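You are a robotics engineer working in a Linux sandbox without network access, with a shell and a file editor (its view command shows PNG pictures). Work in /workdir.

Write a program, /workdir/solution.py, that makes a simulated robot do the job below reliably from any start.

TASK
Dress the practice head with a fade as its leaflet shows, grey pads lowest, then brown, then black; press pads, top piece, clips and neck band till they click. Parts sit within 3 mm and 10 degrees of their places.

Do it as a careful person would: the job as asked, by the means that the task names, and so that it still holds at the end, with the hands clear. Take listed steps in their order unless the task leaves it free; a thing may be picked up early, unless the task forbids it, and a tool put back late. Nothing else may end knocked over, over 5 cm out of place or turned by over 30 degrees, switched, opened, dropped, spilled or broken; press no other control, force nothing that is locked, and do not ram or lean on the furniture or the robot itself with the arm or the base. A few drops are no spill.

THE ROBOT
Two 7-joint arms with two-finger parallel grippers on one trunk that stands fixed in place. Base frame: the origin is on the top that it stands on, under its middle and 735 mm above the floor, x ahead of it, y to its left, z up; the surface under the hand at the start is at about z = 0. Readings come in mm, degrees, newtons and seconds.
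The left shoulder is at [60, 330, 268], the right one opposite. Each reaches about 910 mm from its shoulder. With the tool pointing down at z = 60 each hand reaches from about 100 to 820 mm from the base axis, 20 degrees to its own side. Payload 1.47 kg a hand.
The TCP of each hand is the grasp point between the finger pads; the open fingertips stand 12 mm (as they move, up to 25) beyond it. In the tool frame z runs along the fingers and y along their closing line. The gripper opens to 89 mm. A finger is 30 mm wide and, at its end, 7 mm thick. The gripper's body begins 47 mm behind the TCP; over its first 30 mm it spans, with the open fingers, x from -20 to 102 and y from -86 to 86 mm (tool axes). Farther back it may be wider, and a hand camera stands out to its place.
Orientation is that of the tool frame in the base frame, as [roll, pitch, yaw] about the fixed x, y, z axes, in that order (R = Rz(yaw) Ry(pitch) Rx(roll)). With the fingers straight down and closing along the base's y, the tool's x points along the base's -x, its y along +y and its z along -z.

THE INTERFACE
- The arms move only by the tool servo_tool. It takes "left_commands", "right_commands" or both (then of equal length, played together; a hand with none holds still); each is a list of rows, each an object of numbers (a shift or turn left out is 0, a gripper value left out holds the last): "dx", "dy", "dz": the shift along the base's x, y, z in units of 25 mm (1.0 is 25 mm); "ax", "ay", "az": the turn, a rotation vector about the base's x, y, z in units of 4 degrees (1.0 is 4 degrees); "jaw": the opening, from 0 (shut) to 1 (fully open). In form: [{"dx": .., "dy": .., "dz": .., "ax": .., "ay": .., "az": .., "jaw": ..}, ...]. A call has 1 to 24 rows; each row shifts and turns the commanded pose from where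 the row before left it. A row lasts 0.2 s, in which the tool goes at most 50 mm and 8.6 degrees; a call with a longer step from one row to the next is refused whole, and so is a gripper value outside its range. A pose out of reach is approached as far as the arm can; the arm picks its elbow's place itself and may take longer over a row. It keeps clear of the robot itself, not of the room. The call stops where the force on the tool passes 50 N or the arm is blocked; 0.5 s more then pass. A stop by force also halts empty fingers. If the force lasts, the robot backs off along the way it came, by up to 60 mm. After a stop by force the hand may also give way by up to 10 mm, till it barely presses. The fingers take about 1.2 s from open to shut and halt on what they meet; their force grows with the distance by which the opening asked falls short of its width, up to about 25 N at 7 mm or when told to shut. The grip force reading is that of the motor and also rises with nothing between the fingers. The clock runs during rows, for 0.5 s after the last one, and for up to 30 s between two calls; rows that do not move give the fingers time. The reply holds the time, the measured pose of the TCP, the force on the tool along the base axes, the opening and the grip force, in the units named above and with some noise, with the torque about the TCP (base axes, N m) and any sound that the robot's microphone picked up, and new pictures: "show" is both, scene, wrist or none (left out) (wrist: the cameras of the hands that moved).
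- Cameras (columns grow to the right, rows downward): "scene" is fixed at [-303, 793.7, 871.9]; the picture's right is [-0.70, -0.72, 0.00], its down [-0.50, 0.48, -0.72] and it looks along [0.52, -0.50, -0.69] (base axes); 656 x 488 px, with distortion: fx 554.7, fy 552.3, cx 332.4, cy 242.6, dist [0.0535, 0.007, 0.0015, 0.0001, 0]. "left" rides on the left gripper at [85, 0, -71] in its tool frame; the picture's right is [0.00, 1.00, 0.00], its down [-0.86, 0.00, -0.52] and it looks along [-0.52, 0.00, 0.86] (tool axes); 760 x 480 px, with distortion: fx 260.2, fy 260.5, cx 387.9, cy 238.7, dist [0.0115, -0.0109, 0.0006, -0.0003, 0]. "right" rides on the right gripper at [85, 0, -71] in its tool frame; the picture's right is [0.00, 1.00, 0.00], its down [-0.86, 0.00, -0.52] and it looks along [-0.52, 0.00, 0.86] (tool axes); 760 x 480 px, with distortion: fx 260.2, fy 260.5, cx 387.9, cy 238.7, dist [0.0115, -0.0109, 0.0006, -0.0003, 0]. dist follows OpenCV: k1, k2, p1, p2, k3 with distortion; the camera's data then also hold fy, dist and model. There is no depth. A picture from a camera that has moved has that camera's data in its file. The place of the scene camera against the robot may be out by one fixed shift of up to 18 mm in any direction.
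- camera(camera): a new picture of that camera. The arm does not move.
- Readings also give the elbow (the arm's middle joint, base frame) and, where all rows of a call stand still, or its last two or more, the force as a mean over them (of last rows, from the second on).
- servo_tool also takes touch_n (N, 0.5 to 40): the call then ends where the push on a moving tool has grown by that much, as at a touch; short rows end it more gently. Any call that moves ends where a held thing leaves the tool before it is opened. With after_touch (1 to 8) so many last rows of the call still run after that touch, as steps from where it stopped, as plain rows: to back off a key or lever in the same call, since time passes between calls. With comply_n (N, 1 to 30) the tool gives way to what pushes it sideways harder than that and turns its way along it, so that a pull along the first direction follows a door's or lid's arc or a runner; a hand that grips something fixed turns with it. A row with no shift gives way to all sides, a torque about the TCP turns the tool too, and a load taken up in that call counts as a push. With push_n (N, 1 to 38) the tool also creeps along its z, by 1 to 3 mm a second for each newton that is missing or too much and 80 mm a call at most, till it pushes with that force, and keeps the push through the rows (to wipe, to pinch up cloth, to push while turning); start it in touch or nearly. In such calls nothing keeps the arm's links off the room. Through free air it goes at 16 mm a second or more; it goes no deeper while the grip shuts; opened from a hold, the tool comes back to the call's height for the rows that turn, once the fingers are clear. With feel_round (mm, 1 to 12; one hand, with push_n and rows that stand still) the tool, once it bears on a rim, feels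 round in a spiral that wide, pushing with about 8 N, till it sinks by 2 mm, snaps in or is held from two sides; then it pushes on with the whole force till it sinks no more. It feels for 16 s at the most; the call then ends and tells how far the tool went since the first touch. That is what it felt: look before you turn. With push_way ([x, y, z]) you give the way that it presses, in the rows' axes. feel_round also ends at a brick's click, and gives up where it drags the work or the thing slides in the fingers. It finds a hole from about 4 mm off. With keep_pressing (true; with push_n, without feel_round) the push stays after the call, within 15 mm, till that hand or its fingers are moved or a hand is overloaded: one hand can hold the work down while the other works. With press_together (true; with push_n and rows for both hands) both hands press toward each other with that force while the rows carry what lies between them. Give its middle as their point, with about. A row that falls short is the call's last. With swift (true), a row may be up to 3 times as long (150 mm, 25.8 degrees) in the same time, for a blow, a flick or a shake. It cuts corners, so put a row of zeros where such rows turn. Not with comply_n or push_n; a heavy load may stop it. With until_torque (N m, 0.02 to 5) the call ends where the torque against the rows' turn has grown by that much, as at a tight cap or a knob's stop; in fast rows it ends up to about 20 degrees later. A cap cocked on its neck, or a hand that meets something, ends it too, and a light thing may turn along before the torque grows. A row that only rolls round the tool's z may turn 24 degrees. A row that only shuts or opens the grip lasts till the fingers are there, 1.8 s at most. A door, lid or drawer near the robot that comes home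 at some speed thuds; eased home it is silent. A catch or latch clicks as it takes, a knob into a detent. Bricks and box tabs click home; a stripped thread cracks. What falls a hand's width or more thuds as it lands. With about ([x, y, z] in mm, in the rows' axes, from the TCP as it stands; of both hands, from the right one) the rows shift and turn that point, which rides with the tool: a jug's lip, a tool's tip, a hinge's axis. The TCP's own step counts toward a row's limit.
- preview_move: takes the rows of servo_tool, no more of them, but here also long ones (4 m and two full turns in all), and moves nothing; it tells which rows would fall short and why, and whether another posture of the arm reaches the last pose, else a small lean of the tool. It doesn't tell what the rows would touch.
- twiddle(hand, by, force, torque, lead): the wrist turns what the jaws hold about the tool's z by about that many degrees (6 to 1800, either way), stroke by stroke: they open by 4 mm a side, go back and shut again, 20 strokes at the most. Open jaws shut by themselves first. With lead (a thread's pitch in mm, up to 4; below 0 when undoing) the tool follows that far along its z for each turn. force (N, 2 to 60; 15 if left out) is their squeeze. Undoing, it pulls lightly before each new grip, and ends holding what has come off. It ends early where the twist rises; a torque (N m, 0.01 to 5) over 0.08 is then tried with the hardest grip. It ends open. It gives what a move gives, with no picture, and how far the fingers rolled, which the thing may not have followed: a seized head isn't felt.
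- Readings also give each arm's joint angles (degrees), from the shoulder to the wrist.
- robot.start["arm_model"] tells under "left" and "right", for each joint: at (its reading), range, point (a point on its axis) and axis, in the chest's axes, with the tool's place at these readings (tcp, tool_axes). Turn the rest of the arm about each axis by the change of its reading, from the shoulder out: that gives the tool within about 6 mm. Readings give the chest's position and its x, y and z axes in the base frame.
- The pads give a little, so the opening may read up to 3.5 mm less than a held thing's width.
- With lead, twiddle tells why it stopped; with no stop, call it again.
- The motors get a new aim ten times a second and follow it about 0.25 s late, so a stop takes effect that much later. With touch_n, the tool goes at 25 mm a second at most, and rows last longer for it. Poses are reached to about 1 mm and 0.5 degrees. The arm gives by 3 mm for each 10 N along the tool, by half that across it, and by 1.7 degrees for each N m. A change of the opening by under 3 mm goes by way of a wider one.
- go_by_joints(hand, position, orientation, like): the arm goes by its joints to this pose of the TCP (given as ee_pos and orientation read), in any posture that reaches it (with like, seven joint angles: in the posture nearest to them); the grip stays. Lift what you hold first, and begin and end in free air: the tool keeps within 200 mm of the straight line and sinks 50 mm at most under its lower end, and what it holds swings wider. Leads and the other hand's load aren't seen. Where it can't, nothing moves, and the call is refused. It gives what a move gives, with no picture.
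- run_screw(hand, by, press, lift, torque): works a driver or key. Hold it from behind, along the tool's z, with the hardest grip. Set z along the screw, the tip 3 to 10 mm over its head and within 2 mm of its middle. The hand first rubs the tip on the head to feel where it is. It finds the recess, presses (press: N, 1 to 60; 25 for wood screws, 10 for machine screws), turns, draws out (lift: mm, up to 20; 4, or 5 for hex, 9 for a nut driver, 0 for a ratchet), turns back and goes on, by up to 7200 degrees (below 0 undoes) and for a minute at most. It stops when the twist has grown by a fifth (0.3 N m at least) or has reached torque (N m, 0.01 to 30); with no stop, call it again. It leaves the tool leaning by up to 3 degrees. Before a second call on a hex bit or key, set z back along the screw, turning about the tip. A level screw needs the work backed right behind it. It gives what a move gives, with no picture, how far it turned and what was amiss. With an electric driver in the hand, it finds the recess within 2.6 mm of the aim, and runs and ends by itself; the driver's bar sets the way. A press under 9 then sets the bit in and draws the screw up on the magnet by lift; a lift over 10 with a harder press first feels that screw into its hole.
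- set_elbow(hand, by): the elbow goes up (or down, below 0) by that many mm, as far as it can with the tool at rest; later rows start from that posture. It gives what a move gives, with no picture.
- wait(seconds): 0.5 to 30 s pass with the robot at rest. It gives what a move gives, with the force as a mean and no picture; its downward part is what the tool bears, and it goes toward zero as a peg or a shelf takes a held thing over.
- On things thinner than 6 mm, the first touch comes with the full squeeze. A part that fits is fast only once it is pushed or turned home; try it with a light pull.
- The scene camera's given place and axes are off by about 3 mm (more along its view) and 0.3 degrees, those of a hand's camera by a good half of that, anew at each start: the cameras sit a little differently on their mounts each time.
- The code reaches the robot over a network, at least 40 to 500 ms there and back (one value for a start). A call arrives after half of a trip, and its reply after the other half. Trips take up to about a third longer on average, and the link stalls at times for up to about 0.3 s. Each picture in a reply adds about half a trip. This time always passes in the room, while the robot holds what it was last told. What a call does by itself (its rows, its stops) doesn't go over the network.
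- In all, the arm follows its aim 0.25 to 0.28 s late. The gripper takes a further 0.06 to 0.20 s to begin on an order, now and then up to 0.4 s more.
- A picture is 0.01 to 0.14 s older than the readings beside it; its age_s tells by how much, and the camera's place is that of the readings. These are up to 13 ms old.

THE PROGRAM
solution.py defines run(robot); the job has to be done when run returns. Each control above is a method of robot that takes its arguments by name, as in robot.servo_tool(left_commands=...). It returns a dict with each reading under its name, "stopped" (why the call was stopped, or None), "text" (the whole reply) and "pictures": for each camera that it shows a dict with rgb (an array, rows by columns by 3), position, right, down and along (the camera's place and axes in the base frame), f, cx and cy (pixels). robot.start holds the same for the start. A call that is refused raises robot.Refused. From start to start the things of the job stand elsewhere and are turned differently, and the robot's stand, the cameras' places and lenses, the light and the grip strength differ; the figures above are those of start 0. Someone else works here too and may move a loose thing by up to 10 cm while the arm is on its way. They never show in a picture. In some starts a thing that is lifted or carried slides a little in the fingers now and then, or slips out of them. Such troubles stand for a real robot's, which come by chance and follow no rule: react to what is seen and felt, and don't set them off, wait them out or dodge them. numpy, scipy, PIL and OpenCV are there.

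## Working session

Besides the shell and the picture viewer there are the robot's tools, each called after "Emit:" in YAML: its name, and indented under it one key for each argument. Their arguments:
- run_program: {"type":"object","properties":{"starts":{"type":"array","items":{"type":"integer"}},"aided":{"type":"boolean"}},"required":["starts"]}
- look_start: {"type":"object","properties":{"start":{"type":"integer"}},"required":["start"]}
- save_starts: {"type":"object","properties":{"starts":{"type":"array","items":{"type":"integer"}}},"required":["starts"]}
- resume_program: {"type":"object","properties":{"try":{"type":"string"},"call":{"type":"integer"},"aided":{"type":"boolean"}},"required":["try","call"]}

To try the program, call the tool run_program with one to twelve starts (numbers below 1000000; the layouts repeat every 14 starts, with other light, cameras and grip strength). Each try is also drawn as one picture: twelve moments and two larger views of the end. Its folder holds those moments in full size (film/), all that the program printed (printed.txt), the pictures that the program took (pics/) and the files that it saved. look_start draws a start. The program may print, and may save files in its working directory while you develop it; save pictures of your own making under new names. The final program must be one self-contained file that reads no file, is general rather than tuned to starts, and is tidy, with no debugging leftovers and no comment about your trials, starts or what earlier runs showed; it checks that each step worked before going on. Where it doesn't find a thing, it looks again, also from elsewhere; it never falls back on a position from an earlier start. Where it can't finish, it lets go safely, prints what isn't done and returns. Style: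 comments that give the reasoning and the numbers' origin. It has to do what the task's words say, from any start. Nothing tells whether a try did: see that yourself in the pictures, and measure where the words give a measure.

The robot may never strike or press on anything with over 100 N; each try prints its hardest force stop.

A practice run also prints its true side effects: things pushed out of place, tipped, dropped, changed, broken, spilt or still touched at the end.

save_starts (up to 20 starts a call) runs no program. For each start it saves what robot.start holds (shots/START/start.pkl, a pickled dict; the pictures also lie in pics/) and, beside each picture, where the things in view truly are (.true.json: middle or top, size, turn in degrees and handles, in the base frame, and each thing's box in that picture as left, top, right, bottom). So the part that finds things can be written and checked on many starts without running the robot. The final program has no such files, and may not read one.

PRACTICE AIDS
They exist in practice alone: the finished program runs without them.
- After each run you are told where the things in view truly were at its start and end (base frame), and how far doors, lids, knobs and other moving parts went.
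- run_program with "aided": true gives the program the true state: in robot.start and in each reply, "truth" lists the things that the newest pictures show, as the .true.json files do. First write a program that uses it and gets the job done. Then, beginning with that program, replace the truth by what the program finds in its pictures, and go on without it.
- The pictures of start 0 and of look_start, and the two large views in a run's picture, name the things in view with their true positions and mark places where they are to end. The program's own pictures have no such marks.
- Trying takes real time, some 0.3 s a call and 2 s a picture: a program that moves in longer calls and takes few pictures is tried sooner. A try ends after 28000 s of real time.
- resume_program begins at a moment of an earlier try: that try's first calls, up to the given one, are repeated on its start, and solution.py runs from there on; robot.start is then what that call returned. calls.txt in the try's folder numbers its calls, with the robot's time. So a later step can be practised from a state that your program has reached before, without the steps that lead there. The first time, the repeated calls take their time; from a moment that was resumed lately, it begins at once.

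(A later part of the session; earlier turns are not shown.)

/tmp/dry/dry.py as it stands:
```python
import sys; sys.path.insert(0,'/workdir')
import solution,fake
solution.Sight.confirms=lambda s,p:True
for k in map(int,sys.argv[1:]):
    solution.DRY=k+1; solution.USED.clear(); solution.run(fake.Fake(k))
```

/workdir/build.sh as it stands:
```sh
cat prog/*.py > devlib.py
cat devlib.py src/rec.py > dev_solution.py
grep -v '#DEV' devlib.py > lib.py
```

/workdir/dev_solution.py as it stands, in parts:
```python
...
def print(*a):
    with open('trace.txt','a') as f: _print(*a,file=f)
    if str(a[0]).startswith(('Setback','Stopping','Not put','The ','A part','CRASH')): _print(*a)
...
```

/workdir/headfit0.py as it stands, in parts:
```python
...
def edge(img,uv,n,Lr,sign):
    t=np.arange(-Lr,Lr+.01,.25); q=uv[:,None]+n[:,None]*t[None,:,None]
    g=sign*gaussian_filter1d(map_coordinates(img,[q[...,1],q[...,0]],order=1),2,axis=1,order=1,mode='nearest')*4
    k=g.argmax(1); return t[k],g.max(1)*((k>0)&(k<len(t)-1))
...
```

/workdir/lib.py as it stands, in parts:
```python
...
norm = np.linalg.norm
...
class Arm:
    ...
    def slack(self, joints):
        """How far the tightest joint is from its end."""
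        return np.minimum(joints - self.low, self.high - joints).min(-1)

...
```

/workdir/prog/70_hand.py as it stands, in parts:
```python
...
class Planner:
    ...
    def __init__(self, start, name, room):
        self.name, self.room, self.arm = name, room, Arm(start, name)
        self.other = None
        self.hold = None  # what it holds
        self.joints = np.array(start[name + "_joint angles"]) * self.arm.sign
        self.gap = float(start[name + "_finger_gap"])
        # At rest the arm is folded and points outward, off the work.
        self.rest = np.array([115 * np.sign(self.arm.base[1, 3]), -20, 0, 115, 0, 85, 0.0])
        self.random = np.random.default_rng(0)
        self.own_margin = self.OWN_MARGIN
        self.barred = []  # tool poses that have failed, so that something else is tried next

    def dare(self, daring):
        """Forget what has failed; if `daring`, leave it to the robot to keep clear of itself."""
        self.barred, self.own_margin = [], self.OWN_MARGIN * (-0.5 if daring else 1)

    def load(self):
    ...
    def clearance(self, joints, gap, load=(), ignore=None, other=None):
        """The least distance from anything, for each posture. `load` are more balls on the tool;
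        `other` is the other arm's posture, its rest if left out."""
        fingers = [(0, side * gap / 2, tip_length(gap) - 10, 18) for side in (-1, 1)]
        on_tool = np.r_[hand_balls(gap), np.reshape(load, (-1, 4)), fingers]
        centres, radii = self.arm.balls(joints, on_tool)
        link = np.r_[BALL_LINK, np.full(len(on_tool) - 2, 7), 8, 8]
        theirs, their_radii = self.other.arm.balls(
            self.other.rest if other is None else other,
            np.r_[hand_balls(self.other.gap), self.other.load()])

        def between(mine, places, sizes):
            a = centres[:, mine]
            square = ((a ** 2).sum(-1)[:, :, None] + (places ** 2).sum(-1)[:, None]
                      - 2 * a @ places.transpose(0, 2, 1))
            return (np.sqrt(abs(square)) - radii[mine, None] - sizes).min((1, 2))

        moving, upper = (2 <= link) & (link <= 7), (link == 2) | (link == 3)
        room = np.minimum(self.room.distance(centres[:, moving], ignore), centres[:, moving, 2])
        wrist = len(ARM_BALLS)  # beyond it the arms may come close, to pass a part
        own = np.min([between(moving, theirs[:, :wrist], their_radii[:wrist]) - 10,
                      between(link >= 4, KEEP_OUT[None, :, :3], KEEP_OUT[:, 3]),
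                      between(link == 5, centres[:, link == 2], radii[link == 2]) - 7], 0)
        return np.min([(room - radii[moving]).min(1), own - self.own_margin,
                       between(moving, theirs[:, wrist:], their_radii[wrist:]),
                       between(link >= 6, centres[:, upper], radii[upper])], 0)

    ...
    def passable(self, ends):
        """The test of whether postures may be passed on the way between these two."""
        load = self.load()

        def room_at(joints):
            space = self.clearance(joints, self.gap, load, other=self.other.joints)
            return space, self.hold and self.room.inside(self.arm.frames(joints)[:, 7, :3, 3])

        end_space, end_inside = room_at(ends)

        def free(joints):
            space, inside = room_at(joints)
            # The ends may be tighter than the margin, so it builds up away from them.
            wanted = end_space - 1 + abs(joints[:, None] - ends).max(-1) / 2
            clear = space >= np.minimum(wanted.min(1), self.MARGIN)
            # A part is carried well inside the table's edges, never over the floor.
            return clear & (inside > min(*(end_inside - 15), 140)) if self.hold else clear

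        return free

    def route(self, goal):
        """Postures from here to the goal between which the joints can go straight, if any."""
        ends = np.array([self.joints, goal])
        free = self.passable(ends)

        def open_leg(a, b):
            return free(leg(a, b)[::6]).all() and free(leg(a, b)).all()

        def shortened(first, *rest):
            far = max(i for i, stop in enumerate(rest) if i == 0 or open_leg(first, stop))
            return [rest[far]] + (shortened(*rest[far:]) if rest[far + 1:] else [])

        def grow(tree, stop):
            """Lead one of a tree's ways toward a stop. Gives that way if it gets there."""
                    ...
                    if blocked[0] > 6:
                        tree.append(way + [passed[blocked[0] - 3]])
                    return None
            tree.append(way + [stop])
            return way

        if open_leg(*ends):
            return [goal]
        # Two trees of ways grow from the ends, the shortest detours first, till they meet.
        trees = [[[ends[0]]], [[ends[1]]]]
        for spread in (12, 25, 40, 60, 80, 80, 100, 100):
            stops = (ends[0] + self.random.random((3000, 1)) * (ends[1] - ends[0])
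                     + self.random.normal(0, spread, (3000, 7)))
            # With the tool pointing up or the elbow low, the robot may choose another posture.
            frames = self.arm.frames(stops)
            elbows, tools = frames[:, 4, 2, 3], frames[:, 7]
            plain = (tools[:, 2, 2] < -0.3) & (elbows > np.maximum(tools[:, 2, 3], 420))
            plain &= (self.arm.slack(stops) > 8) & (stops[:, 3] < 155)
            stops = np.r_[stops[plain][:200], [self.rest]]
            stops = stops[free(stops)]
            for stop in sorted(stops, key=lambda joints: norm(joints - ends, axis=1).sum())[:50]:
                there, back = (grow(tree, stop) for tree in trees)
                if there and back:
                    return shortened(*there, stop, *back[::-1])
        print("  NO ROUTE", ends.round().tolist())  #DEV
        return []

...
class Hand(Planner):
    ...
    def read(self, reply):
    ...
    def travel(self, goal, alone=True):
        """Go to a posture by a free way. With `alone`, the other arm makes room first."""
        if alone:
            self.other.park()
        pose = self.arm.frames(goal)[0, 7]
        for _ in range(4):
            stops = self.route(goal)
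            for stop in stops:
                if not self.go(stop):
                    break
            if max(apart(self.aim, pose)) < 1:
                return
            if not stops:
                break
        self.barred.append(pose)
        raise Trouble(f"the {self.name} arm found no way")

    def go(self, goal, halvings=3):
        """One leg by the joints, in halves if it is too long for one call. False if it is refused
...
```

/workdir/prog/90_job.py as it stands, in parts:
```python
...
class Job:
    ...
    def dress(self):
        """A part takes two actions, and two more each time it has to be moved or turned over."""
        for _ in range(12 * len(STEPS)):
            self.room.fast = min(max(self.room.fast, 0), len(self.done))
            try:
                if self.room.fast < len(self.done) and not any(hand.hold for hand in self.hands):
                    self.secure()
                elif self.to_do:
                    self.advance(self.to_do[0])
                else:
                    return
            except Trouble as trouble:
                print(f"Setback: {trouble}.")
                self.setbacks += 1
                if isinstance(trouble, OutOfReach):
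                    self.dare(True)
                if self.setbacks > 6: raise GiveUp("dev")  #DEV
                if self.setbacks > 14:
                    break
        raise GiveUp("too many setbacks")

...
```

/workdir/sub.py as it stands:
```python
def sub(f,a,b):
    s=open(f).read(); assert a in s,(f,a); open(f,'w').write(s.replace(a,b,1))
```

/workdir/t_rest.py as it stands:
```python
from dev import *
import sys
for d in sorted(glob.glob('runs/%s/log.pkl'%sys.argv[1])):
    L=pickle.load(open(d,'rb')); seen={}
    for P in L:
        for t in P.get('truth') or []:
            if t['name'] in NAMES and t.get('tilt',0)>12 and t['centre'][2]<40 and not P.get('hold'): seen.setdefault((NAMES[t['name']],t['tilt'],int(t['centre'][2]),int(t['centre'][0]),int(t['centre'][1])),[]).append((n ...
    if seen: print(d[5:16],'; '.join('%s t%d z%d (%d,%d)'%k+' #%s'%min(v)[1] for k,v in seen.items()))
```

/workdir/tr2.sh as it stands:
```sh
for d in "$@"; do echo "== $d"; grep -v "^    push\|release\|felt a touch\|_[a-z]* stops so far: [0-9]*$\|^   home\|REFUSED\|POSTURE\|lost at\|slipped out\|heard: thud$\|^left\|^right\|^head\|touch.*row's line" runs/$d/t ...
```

```bash
cd /workdir && tail -32 /tmp/dry/t108.txt | cut -c1-170; grep -B8 "slid too" /tmp/dry/t11.txt | cut -c1-170
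```

```text
orange left direct w 17 lean -36 cost 22 merit -36 [510.4   27.75  14.3 ] t 787.0170310898277 call 526
  seen orange [510.4   27.75  14.3 ] -154 ov 0.80 fit 0.80 lead 0.80 moved 0 0  
orange left direct w 17 lean -36 cost 22 merit -28 [510.4   27.75  14.3 ] t 797.7934011776554 call 532
pink right direct w 17 lean 24 cost 14 merit -44 [  21.61 -178.75   14.3 ] t 831.321141209235 call 554
  NO ROUTE [[-115.0, -20.0, 0.0, 115.0, 0.0, 85.0, 0.0], [44.0, 29.0, 92.0, 147.0, 146.0, -64.0, 18.0]]
Setback: the right arm found no way.
pink right direct w 17 lean 24 cost 14 merit -44 [  21.61 -178.75   14.3 ] t 836.1793225036434 call 556
  seen pink [  21.61 -178.75   14.3 ] -122 ov 0.80 fit 0.80 lead 0.80 moved 0 0  
pink right direct w 17 lean 24 cost 14 merit -35 [  21.61 -178.75   14.3 ] t 848.9009705700414 call 564
  NO ROUTE [[55.0, 27.0, 83.0, 142.0, 148.0, -66.0, 16.0], [27.0, 22.0, -1.0, 76.0, 8.0, 98.0, 25.0]]
Setback: the right arm found no way.
  aside -9.0 [180.  120.   12.6   0.    0.   90. ]
  NO ROUTE [[55.0, 27.0, 83.0, 142.0, 148.0, -66.0, 16.0], [35.0, 20.0, 29.0, 114.0, 14.0, 60.0, -125.0]]
Setback: the right arm found no way.
  aside -10.0 [180.  120.   12.6  -0.   -0.  -90. ]
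  NO ROUTE [[55.0, 27.0, 83.0, 142.0, 148.0, -66.0, 16.0], [36.0, 12.0, 55.0, 128.0, -44.0, 54.0, 120.0]]
Setback: the right arm found no way.
  aside -10.0 [180.  120.   12.6   0.    0.  135. ]
  NO ROUTE [[55.0, 27.0, 83.0, 142.0, 148.0, -66.0, 16.0], [34.0, 38.0, 44.0, 93.0, -13.0, 80.0, -144.0]]
Setback: the right arm found no way.
  aside -11.0 [180.  120.   12.6   0.    0.  -45. ]
  NO ROUTE [[55.0, 27.0, 83.0, 142.0, 148.0, -66.0, 16.0], [58.0, -6.0, 22.0, 150.0, -36.0, 19.0, 67.0]]
Setback: the right arm found no way.
  aside -16.0 [180.  120.   12.6   0.    0.    0. ]
  NO ROUTE [[55.0, 27.0, 83.0, 142.0, 148.0, -66.0, 16.0], [-37.0, 24.0, 101.0, 152.0, -48.0, 16.0, 15.0]]
Setback: the right arm found no way.
Stopping: dev.
  aside -5.0 [180.  120.   12.6   0.    0.   45. ]
  NO ROUTE [[55.0, 27.0, 83.0, 142.0, 148.0, -66.0, 16.0], [58.0, 2.0, 6.0, 137.0, 37.0, 39.0, -101.0]]
Setback: the right arm found no way.
  aside -1.0 [180.  120.   12.6   0.    0.   90. ]
Not put on: pink clip, neck band.
  lost at [ 190.02 -100.01  249.45] 43.0 t 98.55544896250487
Setback: the grey pad slipped out of the fingers.
grey right direct w 43 lean 12 cost 7 merit -55 [ 201.2  -470.92    7.57] t 98.55544896250487 call 63
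  seen grey [ 201.2  -470.92    7.57] -69 ov 0.80 fit 0.80 lead 0.80 moved 0 0  
grey right direct w 43 lean 12 cost 7 merit -47 [ 201.2  -470.92    7.57] t 109.39470757625246 call 70
grey right direct w 43 lean -24 cost 14 merit -101 [322.16  65.07   7.57] t 163.79389488719187 call 106
  seen grey [322.16  65.07   7.57] -136 ov 0.80 fit 0.80 lead 0.80 moved 0 0  
grey right direct w 43 lean -24 cost 14 merit -93 [322.16  65.07   7.57] t 176.6891079463939 call 114
Setback: the grey pad has slid too far in the fingers.
```

```bash
cd /workdir && python - <<'E'
from sub import sub
s=open('prog/70_hand.py').read()
i=s.index('        # Two trees of ways grow'); j=s.index('        print("  NO ROUTE"')
s=s[:i]+'''        trees = [[[ends[0]]], [[ends[1]]]]  # ways grow from both ends till they meet
        for stop in self.stops(ends, free):
            there, back = (grow(tree, stop) for tree in trees)
            if there and back:
                return shortened(*there, stop, *back[::-1])
'''+s[j:]
open('prog/70_hand.py','w').write(s)
sub('prog/70_hand.py','''    def route(self, goal):''','''    def stops(self, ends, free):
        """Postures to try on the way between two, the shortest detours first."""
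        for spread in (12, 25, 40, 60, 80, 80, 100, 100):
            stops = (ends[0] + self.random.random((3000, 1)) * (ends[1] - ends[0])
                     + self.random.normal(0, spread, (3000, 7)))
            # With the tool pointing up or the elbow low, the robot may choose another posture.
            frames = self.arm.frames(stops)
            elbows, tools = frames[:, 4, 2, 3], frames[:, 7]
            plain = (tools[:, 2, 2] < -0.3) & (elbows > np.maximum(tools[:, 2, 3], 420))
            plain &= (self.arm.slack(stops) > 8) & (stops[:, 3] < 155)
            stops = np.r_[stops[plain][:200], [self.rest]]
            yield from sorted(stops[free(stops)], key=lambda at: norm(at - ends, axis=1).sum())[:50]
            if spread > 40:  # a tight corner is best left the way it was entered
                yield from self.trail

    def route(self, goal):''')
sub('prog/70_hand.py','''        self.own_margin = self.OWN_MARGIN
''','''        self.trail = collections.deque(maxlen=4)  # the last stops, the newest first
        self.daring = False
''')
sub('prog/70_hand.py','''        """Forget what has failed; if `daring`, leave it to the robot to keep clear of itself."""
        self.barred, self.own_margin = [], self.OWN_MARGIN * (-0.5 if daring else 1)
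''','''        """Forget what has failed. If `daring`, leave it to the robot to keep clear of itself, and
        carry parts up to the table's edge."""
        self.barred, self.daring = [], daring
''')
sub('prog/70_hand.py','''        return np.min([(room - radii[moving]).min(1), own - self.own_margin,
''','''        own -= self.OWN_MARGIN * (-0.5 if self.daring else 1)
        return np.min([(room - radii[moving]).min(1), own,
''')
sub('prog/70_hand.py','''        end_space, end_inside = room_at(ends)
''','''        end_space, end_inside = room_at(ends)
        # A part is carried well inside the table's edges, never over the floor.
        border = self.hold and min(*(end_inside - 15), 0 if self.daring else 140)
''')
sub('prog/70_hand.py','''            # A part is carried well inside the table's edges, never over the floor.
            return clear & (inside > min(*(end_inside - 15), 140)) if self.hold else clear
''','''            return clear & (inside > border) if self.hold else clear
''')
sub('prog/70_hand.py','''            for stop in stops:
                if not self.go(stop):''','''            for stop in stops:
                self.trail.appendleft(self.joints)
                if not self.go(stop):''')
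sub('prog/90_job.py','''                if isinstance(trouble, OutOfReach):''','''                if isinstance(trouble, OutOfReach) or self.setbacks == 5:''')
sub('prog/90_job.py','self.setbacks > 6: raise','self.setbacks > 9: raise')
E
sh build.sh; export OMP_NUM_THREADS=1; (timeout 570 python dry.py 0.05 1 108 > /tmp/d1.txt 2>&1; timeout 400 python dry.py 0 0 0 1 2 3 4 5 >> /tmp/d1.txt 2>&1 ) & timeout 570 python dry.py 0 0 6 7 8 9 10 11 12 13 > /tmp/d2.txt 2>&1; wait; cat /tmp/d1.txt /tmp/d2.txt; for k in 0 1 2 3 4 5 6 7 8 9 10 11 12 13; do echo $k $(grep -A1 "^  seen" /tmp/dry/t$k.txt | grep -o "\(direct\|RELAY\).*merit -*[0-9]*" | sed 's/direct.*merit //; s/RELAY.*merit /R/'); done
```

```text
108 cpu 128 calls 517 pics 117 relays 6 drop black/over [ -87. -176.] | Setback: the right arm found no way. | The head is dressed.
0 cpu 23 calls 302 pics 76 relays 1 The head is dressed.
1 cpu 20 calls 305 pics 82 relays 3 The head is dressed.
2 cpu 27 calls 330 pics 81 relays 2 The head is dressed.
3 cpu 23 calls 308 pics 77 relays 1 The head is dressed.
4 cpu 48 calls 369 pics 89 relays 4 The head is dressed.
5 cpu 40 calls 309 pics 76 relays 1 The head is dressed.
6 cpu 22 calls 314 pics 73 relays 0 The head is dressed.
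7 cpu 32 calls 337 pics 84 relays 3 Setback: the right arm found no way. | The head is dressed.
8 cpu 36 calls 348 pics 85 relays 3 The head is dressed.
9 cpu 36 calls 383 pics 90 relays 4 The head is dressed.
10 cpu 32 calls 339 pics 85 relays 3 The head is dressed.
11 cpu 33 calls 325 pics 85 relays 3 The head is dressed.
12 cpu 49 calls 320 pics 81 relays 2 The head is dressed.
13 cpu 31 calls 335 pics 81 relays 2 The head is dressed.
0 -70 -17 -27 -15 -23 R-40 -5 -16 -18 -43 -10 -9 -17 -23
1 -18 -45 -78 -7 -15 R-22 -16 -6 -6 -15 R-37 -8 R-18 -8 -9 -47
2 -40 -10 -36 -38 -31 R-40 -8 -21 -21 R-31 -8 -42 -22 -32 -10
3 -41 -11 -35 -18 -9 -20 -8 -8 R-11 -7 -11 -16 -16 -14
4 -13 -23 R-9 -62 -9 -18 -68 R-17 -6 R-19 -5 R-35 -5 -9 -22 -20 -35
5 -12 -23 R-51 -70 -5 -10 -37 -5 -11 -13 -45 -29 -59 -37
6 -39 -13 -39 -17 -15 -47 -6 -7 -12 -9 -28 -17 -23
7 -10 -23 -68 -28 -42 R-53 -15 -5 -9 -30 R-31 -15 -21 -9 -28 -17
8 -18 -12 -65 -20 R-15 -6 R-33 -15 -8 -13 -21 -10 -11 -57 R-39 -16
9 -33 -13 R-19 -31 -29 R-11 -7 R-29 -19 -16 -13 R-22 -7 -12 -38 -17 -17
10 -35 -43 R-25 -36 -9 -26 R-42 -16 -7 -12 R-12 -5 -10 -9 -11 -26
11 -25 -44 R-18 -61 -13 -13 -31 -11 -43 R-17 -6 -9 -23 R-51 -10 -22
12 -17 -10 R-66 -50 -8 -6 -28 -11 -40 R-20 -6 -10 -32 -25 -14
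13 -40 -21 -43 -23 -18 R-25 -10 -6 -33 R-21 -9 -44 -19 -17 -16
```

```bash
cd /workdir && sed -i 's/^PLAN=.*/PLAN=dict(band=4,top=3,grey=3,orange=2)/' src/drop2.py && cat dev_solution.py src/drop2.py > solution.py
```

```text
(no output)
```

Emit:
run_program:
  starts: [16,18,20]
  aided: true

```text
start 16: the program ran to its end; ended at 1575 s after 773 calls; force stops 0; side effects: none; picture: runs/024_start16/film.png
truly, at the start (base frame, mm): stubble pad middle [85.0, 159.0, 7.0], turned 25.0 degrees; stubble pad middle [388.0, 425.0, 7.0], turned -44.0 degrees; stubble pad middle [411.0, -175.0, 7.0], turned -101.0 degrees; short hair pad middle [112.0, 470.0, 10.0], turned 63.0 degrees; short hair pad middle [230.0, 154.0, 10.0], turned -83.0 degrees; short hair pad middle [140.0, 23.0, 10.0], turned -76.0 degrees; long hair pad middle [268.0, 335.0, 11.0], turned -82.0 degrees; long hair pad middle [319.0, 167.0, 11.0], turned -101.0 degrees; long hair pad middle [167.0, -196.0, 11.0], turned -89.0 degrees; top hair piece middle [458.0, 232.0, 24.0], turned -86.0 degrees; orange claw clip middle [502.0, 107.0, 15.0], turned 158.0 degrees; pink claw clip middle [372.0, -72.0, 15.0], turned -48.0 degrees; neck band middle [440.0, -287.0, 28.0], turned -50.0 degrees
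truly, at the end (base frame, mm): stubble pad middle [300.0, -200.0, 7.0], turned 0.0 degrees; stubble pad middle [470.0, 231.0, 8.0], turned -104.0 degrees; stubble pad middle [442.0, -191.0, 20.0], turned -43.0 degrees; short hair pad middle [112.0, 470.0, 10.0], turned 63.0 degrees; short hair pad middle [230.0, 154.0, 10.0], turned -83.0 degrees; short hair pad middle [140.0, 23.0, 10.0], turned -76.0 degrees; long hair pad middle [268.0, 335.0, 11.0], turned -82.0 degrees; long hair pad middle [319.0, 167.0, 11.0], turned -101.0 degrees; long hair pad middle [167.0, -196.0, 11.0], turned -89.0 degrees; top hair piece middle [563.0, 257.0, 24.0], turned -134.0 degrees; orange claw clip middle [380.0, 299.0, 15.0], turned -90.0 degrees; pink claw clip middle [372.0, -72.0, 15.0], turned -48.0 degrees; neck band middle [441.0, -186.0, 13.0], turned -86.0 degrees
Setback: the neck band didn't show clearly where it was expected.
Setback: the neck band didn't show clearly where it was expected.
Setback: the neck band didn't show clearly where it was expected.
Setback: no neck band is to be seen.
Setback: no neck band is to be seen.
Setback: no neck band is to be seen.
Setback: no neck band is to be seen.
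Setback: the neck band didn't show clearly where it was expected.
Setback: no neck band is to be seen.
Setback: the grey pad is no longer where it was.
Setback: the grey pad didn't show clearly where it was expected.
Not put on: grey pad, grey pad, grey pad, brown pad, brown pad, brown pad, black pad, black pad, black pad, top piece, orange clip, pink clip, neck band.

start 18: the program ran to its end; ended at 1366 s after 658 calls; force stops 0; side effects: none; picture: runs/024_start18/film.png
truly, at the start (base frame, mm): stubble pad middle [357.0, 202.0, 7.0], turned 10.0 degrees; stubble pad middle [544.0, -67.0, 7.0], turned -140.0 degrees; stubble pad middle [35.0, -179.0, 7.0], turned 49.0 degrees; short hair pad middle [26.0, 104.0, 10.0], turned -142.0 degrees; short hair pad middle [251.0, 85.0, 10.0], turned 61.0 degrees; short hair pad middle [214.0, -273.0, 10.0], turned -62.0 degrees; long hair pad middle [194.0, 276.0, 11.0], turned -100.0 degrees; long hair pad middle [357.0, 38.0, 11.0], turned -129.0 degrees; long hair pad middle [170.0, -378.0, 11.0], turned -97.0 degrees; top hair piece middle [487.0, 136.0, 24.0], turned -92.0 degrees; orange claw clip middle [468.0, -59.0, 15.0], turned 170.0 degrees; pink claw clip middle [251.0, -414.0, 15.0], turned -61.0 degrees; neck band middle [338.0, -256.0, 28.0], turned -51.0 degrees
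truly, at the end (base frame, mm): stubble pad middle [340.0, 181.0, 7.0], turned -179.0 degrees; stubble pad middle [544.0, -67.0, 7.0], turned -140.0 degrees; stubble pad middle [35.0, -179.0, 7.0], turned 49.0 degrees; short hair pad middle [26.0, 104.0, 10.0], turned -142.0 degrees; short hair pad middle [251.0, 85.0, 10.0], turned 61.0 degrees; short hair pad middle [214.0, -273.0, 10.0], turned -62.0 degrees; long hair pad middle [194.0, 276.0, 11.0], turned -100.0 degrees; long hair pad middle [346.0, 32.0, 11.0], turned -126.0 degrees; long hair pad middle [170.0, -378.0, 11.0], turned -97.0 degrees; top hair piece middle [522.0, 100.0, 24.0], turned -90.0 degrees; orange claw clip middle [160.0, 120.0, 15.0], turned 45.0 degrees; pink claw clip middle [257.0, -390.0, 15.0], turned -33.0 degrees; neck band middle [459.0, 319.0, 28.0], turned -90.0 degrees
Setback: the fingers didn't get hold of the neck band.
Setback: the fingers didn't get hold of the neck band.
Setback: the fingers didn't get hold of the neck band.
Setback: the neck band didn't show clearly where it was expected.
Setback: the grey pad is no longer where it was.
Setback: the grey pad didn't show clearly where it was expected.
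Not put on: grey pad, grey pad, grey pad, brown pad, brown pad, brown pad, black pad, black pad, black pad, top piece, orange clip, pink clip, neck band.

start 20: the program ran to its end; ended at 1568 s after 708 calls; force stops 0; side effects: none; picture: runs/024_start20/film.png
truly, at the start (base frame, mm): stubble pad middle [163.0, 438.0, 7.0], turned -118.0 degrees; stubble pad middle [294.0, 410.0, 7.0], turned 72.0 degrees; stubble pad middle [392.0, -309.0, 7.0], turned -164.0 degrees; short hair pad middle [71.0, 171.0, 10.0], turned 47.0 degrees; short hair pad middle [548.0, 26.0, 10.0], turned -65.0 degrees; short hair pad middle [430.0, -191.0, 10.0], turned 23.0 degrees; long hair pad middle [271.0, 292.0, 11.0], turned -64.0 degrees; long hair pad middle [380.0, 239.0, 11.0], turned -68.0 degrees; long hair pad middle [258.0, -169.0, 11.0], turned -109.0 degrees; top hair piece middle [510.0, 278.0, 24.0], turned -99.0 degrees; orange claw clip middle [225.0, -380.0, 15.0], turned 46.0 degrees; pink claw clip middle [183.0, -255.0, 15.0], turned -70.0 degrees; neck band middle [250.0, -69.0, 28.0], turned 165.0 degrees; practice head leaflet middle [593.0, -252.0, 133.0], turned -87.0 degrees
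truly, at the end (base frame, mm): stubble pad middle [163.0, 438.0, 7.0], turned -118.0 degrees; stubble pad middle [551.0, 379.0, 20.0], turned 118.0 degrees; stubble pad middle [301.0, -301.0, 7.0], turned 90.0 degrees; short hair pad middle [71.0, 171.0, 10.0], turned 47.0 degrees; short hair pad middle [548.0, 26.0, 10.0], turned -65.0 degrees; short hair pad middle [430.0, -191.0, 10.0], turned 23.0 degrees; long hair pad middle [271.0, 292.0, 11.0], turned -64.0 degrees; long hair pad middle [379.0, 245.0, 11.0], turned -80.0 degrees; long hair pad middle [252.0, -165.0, 11.0], turned -119.0 degrees; top hair piece middle [561.0, 218.0, 24.0], turned -135.0 degrees; orange claw clip middle [461.0, 340.0, 15.0], turned 180.0 degrees; pink claw clip middle [175.0, -259.0, 15.0], turned -61.0 degrees
Setback: the neck band didn't show clearly where it was expected.
Setback: the neck band didn't show clearly where it was expected.
Setback: the neck band didn't show clearly where it was expected.
Setback: the neck band didn't show clearly where it was expected.
Setback: the neck band didn't show clearly where it was expected.
Setback: the neck band didn't show clearly where it was expected.
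Setback: the hands can't meet to turn the neck band over.
Setback: the neck band didn't show clearly where it was expected.
Setback: the other hand didn't get hold of the neck band.
Setback: the top piece didn't show clearly where it was expected.
Setback: the top piece didn't show clearly where it was expected.
Setback: the top piece didn't show clearly where it was expected.
Setback: the fingers didn't get hold of the top piece.
Setback: the top piece didn't show clearly where it was expected.
Not put on: grey pad, grey pad, grey pad, brown pad, brown pad, brown pad, black pad, black pad, black pad, top piece, orange clip, pink clip, neck band.
```

```bash
cd /workdir && python t_rest.py '024*'; for s in 16 18 20; do sh tr2.sh 024_start$s | grep "^The" | tr '\n' ' '; echo; done; sh tr2.sh 024_start16 | sed '/^The band/q' | grep -v direct; sh tr2.sh 024_start18 | sed '/^The band/q' | grep -v direct;  sh tr2.sh 024_start20 | sed '/^The band/q' | grep -v direct
```

```text
024_start16 band t90 z13 (441,-186) #540; grey t35 z20 (442,-191) #647; grey t156 z14 (483,232) #706; orange t90 z9 (393,181) #664; orange t90 z9 (394,178) #667; grey t180 z8 (470,231) #764; orange t90 z9 (341,292) #729
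024_start18 band t90 z13 (223,-416) #086; band t90 z13 (282,-398) #158; band t90 z13 (284,-399) #161; band t90 z13 (579,359) #211; band t90 z13 (577,358) #214; band t90 z13 (163,151) #269; band t90 z13 (161,152) #272; orange t90 z9 (493,-18) #550; orange t90 z9 (494,-19) #553; orange t90 z9 (209,178) #607
024_start20 band t76 z26 (214,-202) #063; band t77 z25 (209,-197) #086; band t90 z13 (160,-193) #107; band t91 z14 (161,-195) #110; band t90 z13 (541,462) #126; band t90 z13 (539,462) #129; band t90 z13 (187,189) #187; band t91 z14 (185,192) #190; band t172 z28 (465,423) #240; band t173 z28 (464,423) #243; band t77 z19 (187,121) #319; band t84 z22 (188,122) #322; band t90 z13 (139,-117) #362; band t90 z13 (139,-116) #365; top t143 z22 (515,368) #510; top t137 z26 (517,370) #518; grey t78 z20 (551,379) #621
The band FAILED The top ok The grey ok The orange ok 
The band ok The top ok The grey ok The orange ok 
The band ok The top ok The grey ok The orange ok 
== 024_start16
 seen band [ 439.7 -287.3 28.3] 130 ov 0.92 fit 0.80 lead 1.00 moved 1 1 ERR [-0. 0.5] 180 027_measure
 drop neck band at [ 466. -230. 243.] tilt 10
band/side right RELAY w 7 lean 0 merit -20 [ 439.8 -195.2 12.6] #47
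!the neck band didn't show clearly where it was expected.
band/side right RELAY w 7 lean 0 merit -8 [ 440.8 -185.3 12.6] #59
!the neck band didn't show clearly where it was expected.
band/side right RELAY w 7 lean 0 merit -8 [ 441.4 -186.9 12.6] #65
!the neck band didn't show clearly where it was expected.
!no neck band is to be seen.
!no neck band is to be seen.
!no neck band is to be seen.
!no neck band is to be seen.
band/side right RELAY w 7 lean 0 merit -8 [ 438.9 -180.3 12.6] #359
 SHOVE band/side [ 438.9 -180.3 12.6]
band/side right RELAY w 7 lean 0 merit -8 [ 438.9 -180.3 12.6] #365
!the neck band didn't show clearly where it was expected.
!no neck band is to be seen.
The band FAILED
== 024_start18
 seen band [ 337.9 -256.1 28.3] 129 ov 0.90 fit 0.85 lead 1.00 moved 0 0 ERR [-0. 0.1] 180 028_measure
 drop neck band at [ 369. -293. 181.] tilt 4
 seen band [ 372. -293.9 28.3] 128 ov 0.89 fit 0.94 lead 1.00 moved 1 0 ERR [-0.5 -0.9] 179 050_measure
 drop neck band at [ 333. -263. 337.] tilt 11
 # 60 servo_tool heard: thud, thud
 seen band/side [ 223. -416.4 12.6] 37 ov 0.86 fit 0.79 lead 0.73 moved 2 0 ERR [-0.2 -0.4] -0 072_measure
band/side right RELAY w 7 lean 0 merit -18 [ 223. -416.4 12.6] #72
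 short 11.86847572853872 gap 27.8
!the fingers didn't get hold of the neck band.
 seen band/side [ 223.7 -416.8 12.6] 37 ov 0.76 fit 0.72 lead 0.69 moved 1 0 ERR [ 0.1 -1.1] -0 082_measure
band/side right RELAY w 7 lean 0 merit -17 [ 223.7 -416.8 12.6] #82
 short 11.868475830658845 gap 28.1
!the fingers didn't get hold of the neck band.
 seen band/side [ 222.8 -416.4 12.6] 37 ov 0.86 fit 0.80 lead 0.74 moved 1 0 ERR [-0.4 -0.2] -0 092_measure
band/side right RELAY w 7 lean 12 merit -20 [ 222.8 -416.4 12.6] #92
 short 11.863155219381582 gap 28.5
!the fingers didn't get hold of the neck band.
band/side right RELAY w 7 lean -12 merit -29 [ 222.8 -416.4 12.6] #99
 SHOVE band/side [ 222.8 -416.4 12.6]
band/side right RELAY w 7 lean 0 merit -19 [ 296.8 -402.4 12.6] #107
!the neck band didn't show clearly where it was expected.
 seen band/side [ 282. -398.4 12.6] 16 ov 0.85 fit 0.81 lead 0.74 moved 1 0 ERR [-0.1 -0.4] -1 154_measure
band/side right RELAY w 7 lean 0 merit -11 [ 282. -398.4 12.6] #154
 meeting -11 26
 aside -8.0 [460. 320. 51.9 0. 0. 135. ]
 seen band [460.6 320.2 28.3] 135 ov 0.91 fit 0.84 lead 1.00 moved 1 0 ERR [-0.3 -0.5] -0 190_measure
 drop neck band at [453. 312. 143.] tilt 6
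 seen band/side [578.9 359.2 12.6] -81 ov 0.86 fit 0.84 lead 0.80 moved 1 0 ERR [-0.2 -0.1] -180 207_measure
band/side left RELAY w 7 lean 0 merit -1 [578.9 359.2 12.6] #207
 meeting -12 26
 aside -23.0 [ 160. 140. 51.9 -0. -0. -135. ]
 seen band [161.3 141.4 28.3] 45 ov 0.88 fit 0.86 lead 1.00 moved 2 180 ERR [-0.2 0.8] -0 240_measure
 drop neck band at [159. 122. 152.] tilt 4
 seen band/side [162.4 151.2 12.6] -125 ov 0.84 fit 0.88 lead 0.85 moved 2 1 ERR [ 0.1 -0.7] -180 265_measure
band/side right RELAY w 7 lean 0 merit -1 [162.4 151.2 12.6] #265
 meeting -12 26
 aside -8.0 [460. 320. 51.9 0. 0. 135. ]
 seen band [461. 319.6 28.3] 135 ov 0.88 fit 0.88 lead 1.00 moved 1 0 ERR [-0.3 -1.1] 180 296_measure
 aside 0.0 [460. 320. 51.9 0. 0. 90. ]
The band ok
== 024_start20
 seen band [249.7 -68.5 28.3] 165 ov 0.89 fit 0.89 lead 1.00 moved 1 0 ERR [ 0.5 -0.4] -0 030_measure
 drop neck band at [229. -62. 171.] tilt 0
 seen band/side [ 213.6 -209.1 12.6] 177 ov 0.58 fit 0.24 lead 0.19 moved 22 173 ERR [-0. 7.] 8 057_measure
!the neck band didn't show clearly where it was expected.
 seen band/side [ 222.2 -196.3 12.6] 159 ov 0.52 fit 0.33 lead 0.31 moved 19 18 ERR [-5.6 -8.4] -10 060_measure
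!the neck band didn't show clearly where it was expected.
band/side left RELAY w 7 lean 0 merit -15 [ 222.2 -196.3 12.6] #60
!the neck band didn't show clearly where it was expected.
band/side left RELAY w 7 lean -12 merit -20 [ 213. -199.9 12.6] #70
 SHOVE band/side [ 213. -199.9 12.6]
 seen band/side [ 199.9 -194. 12.6] -178 ov 0.54 fit 0.51 lead 0.46 moved 19 12 ERR [ 9. -3.4] 14 083_measure
!the neck band didn't show clearly where it was expected.
 seen band/side [ 201.4 -199.7 12.6] 166 ov 0.53 fit 0.33 lead 0.30 moved 10 16 ERR [6.8 4.4] -2 086_measure
!the neck band didn't show clearly where it was expected.
 seen band/side [ 227.2 -205.1 12.6] 130 ov 0.52 fit 0.34 lead 0.29 moved 41 36 ERR [-17.9 -8.8] -38 090_measure
!the neck band didn't show clearly where it was expected.
band/side left RELAY w 7 lean 0 merit -16 [ 227.2 -205.1 12.6] #90
 SHOVE band/side [ 227.2 -205.1 12.6]
 seen band/side [ 160.5 -192.1 12.6] 150 ov 0.84 fit 0.82 lead 0.78 moved 21 20 ERR [-0. -1.1] 0 102_measure
band/side left RELAY w 7 lean -12 merit -20 [ 160.5 -192.1 12.6] #102
!the hands can't meet to turn the neck band over.
 aside -0.0 [523.3 443.3 12.6 0. 0. -45. ]
 slid [-0.6 0.1 -3.9] 0.65 0.23 5.65 87 115_put_down
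 seen band/side [541.4 462.9 12.6] -41 ov 0.82 fit 0.84 lead 0.80 moved 3 4 ERR [-0.3 0.9] 0 122_measure
band/side left RELAY w 7 lean 0 merit -1 [541.4 462.9 12.6] #122
 meeting -12 26
 aside -11.0 [ 200. 180. 51.9 -0. -0. -135. ]
 seen band [201. 180.5 28.3] 45 ov 0.90 fit 0.77 lead 1.00 moved 1 180 ERR [-0.4 -0.4] 180 154_measure
 drop neck band at [202. 173. 174.] tilt 1
 seen band/side [187.3 189.6 12.6] -127 ov 0.83 fit 0.82 lead 0.78 moved 1 0 ERR [-0.6 -0.2] 0 181_measure
band/side right RELAY w 7 lean -12 merit -9 [187.3 189.6 12.6] #181
 meeting -11 26
 slid [ 3.9 -2.2 -0.7] 0.28 0.25 4.56 44 197_turn_over
 aside -13.0 [440. 460. 51.9 0. 0. 135. ]
 seen band [439.2 459.2 28.3] 135 ov 0.88 fit 0.88 lead 1.00 moved 1 0 ERR [ 0.7 -1. ] -1 216_measure
 drop neck band at [436. 437. 176.] tilt 4
 seen band/over [463.1 421.5 28.3] 57 ov 0.87 fit 0.83 lead 1.00 moved 0 1 ERR [-2.3 0.8] 1 236_measure
band/over left RELAY w 26 lean 0 merit -0 [463.1 421.5 28.3] #236
 meeting -13 26
 aside -18.0 [200. 180. 51.9 0. 0. 180. ]
 slid [-3.4 10.5 2.7] 0.64 0.51 5.32 36 262_put_down
 seen band [198.9 178.9 28.3] -0 ov 0.93 fit 0.82 lead 1.00 moved 2 180 ERR [-0.1 -0.1] -0 270_measure
 drop neck band at [192. 167. 178.] tilt 0
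band/side right RELAY w 7 lean 0 merit -10 [185.2 114.7 12.6] #288
!the neck band didn't show clearly where it was expected.
 seen band/side [188.7 122.6 12.6] 2 ov 0.70 fit 0.38 lead 0.34 moved 3 0 ERR [1.7 1.4] -0 314_measure
band/side right RELAY w 7 lean 0 merit -3 [188.7 122.6 12.6] #314
 confirm [0.67, 0.06, 0.28, 4.11] 319_pick_up
 meeting -12 26
 slid [ 0.4 0.1 -2. ] 0.26 0.19 1.48 42 330_turn_over
!the other hand didn't get hold of the neck band.
 aside -11.0 [ 123.3 -103.3 12.6 -0. -0. -135. ]
 slid [ 1.6 -2.1 3.8] 0.39 0.35 1.9 42 345_put_down
 seen band/side [ 139.6 -116.2 12.6] -136 ov 0.85 fit 0.86 lead 0.81 moved 4 1 ERR [-1. -0.3] -0 358_measure
band/side left RELAY w 7 lean 0 merit -0 [ 139.6 -116.2 12.6] #358
 meeting -12 26
 slid [0.4 1.6 7.2] 0.48 0.28 6.04 39 372_turn_over
 aside -18.0 [200. 180. 51.9 0. 0. 180. ]
 slid [-1. 4. 0.2] 0.76 0.61 2.43 36 383_put_down
 seen band [201.1 180. 28.3] -1 ov 0.95 fit 0.86 lead 1.00 moved 1 179 ERR [0.1 0. ] 179 390_measure
 aside -12.0 [ 140. -120. 51.9 0. 0. 0. ]
The band ok
```

```bash
cd /workdir && cat build.sh && sh build.sh && cp dev_solution.py solution.py && wc -l prog/* lib.py && ls runs | tail -20
```

```text
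cat prog/*.py > devlib.py
cat devlib.py src/rec.py > dev_solution.py
grep -v '#DEV' devlib.py > lib.py
    88 prog/10_geometry.py
    48 prog/20_shapes.py
   165 prog/25_parts.py
   110 prog/30_camera.py
    87 prog/35_fit.py
    85 prog/40_head.py
   111 prog/60_arm.py
   107 prog/65_room.py
   351 prog/70_hand.py
   209 prog/75_table.py
    67 prog/78_held.py
   146 prog/80_plan.py
   182 prog/85_handle.py
   316 prog/90_job.py
  2046 lib.py
  4118 total
018_start10
018_start12
018_start13
018_start4
018_start8
018_start9
019_start2
020_start10
020_start12
021_start0
021_start3
021_start6
022_start14
022_start17
022_start19
023_start16
023_start22
024_start16
024_start18
024_start20
```

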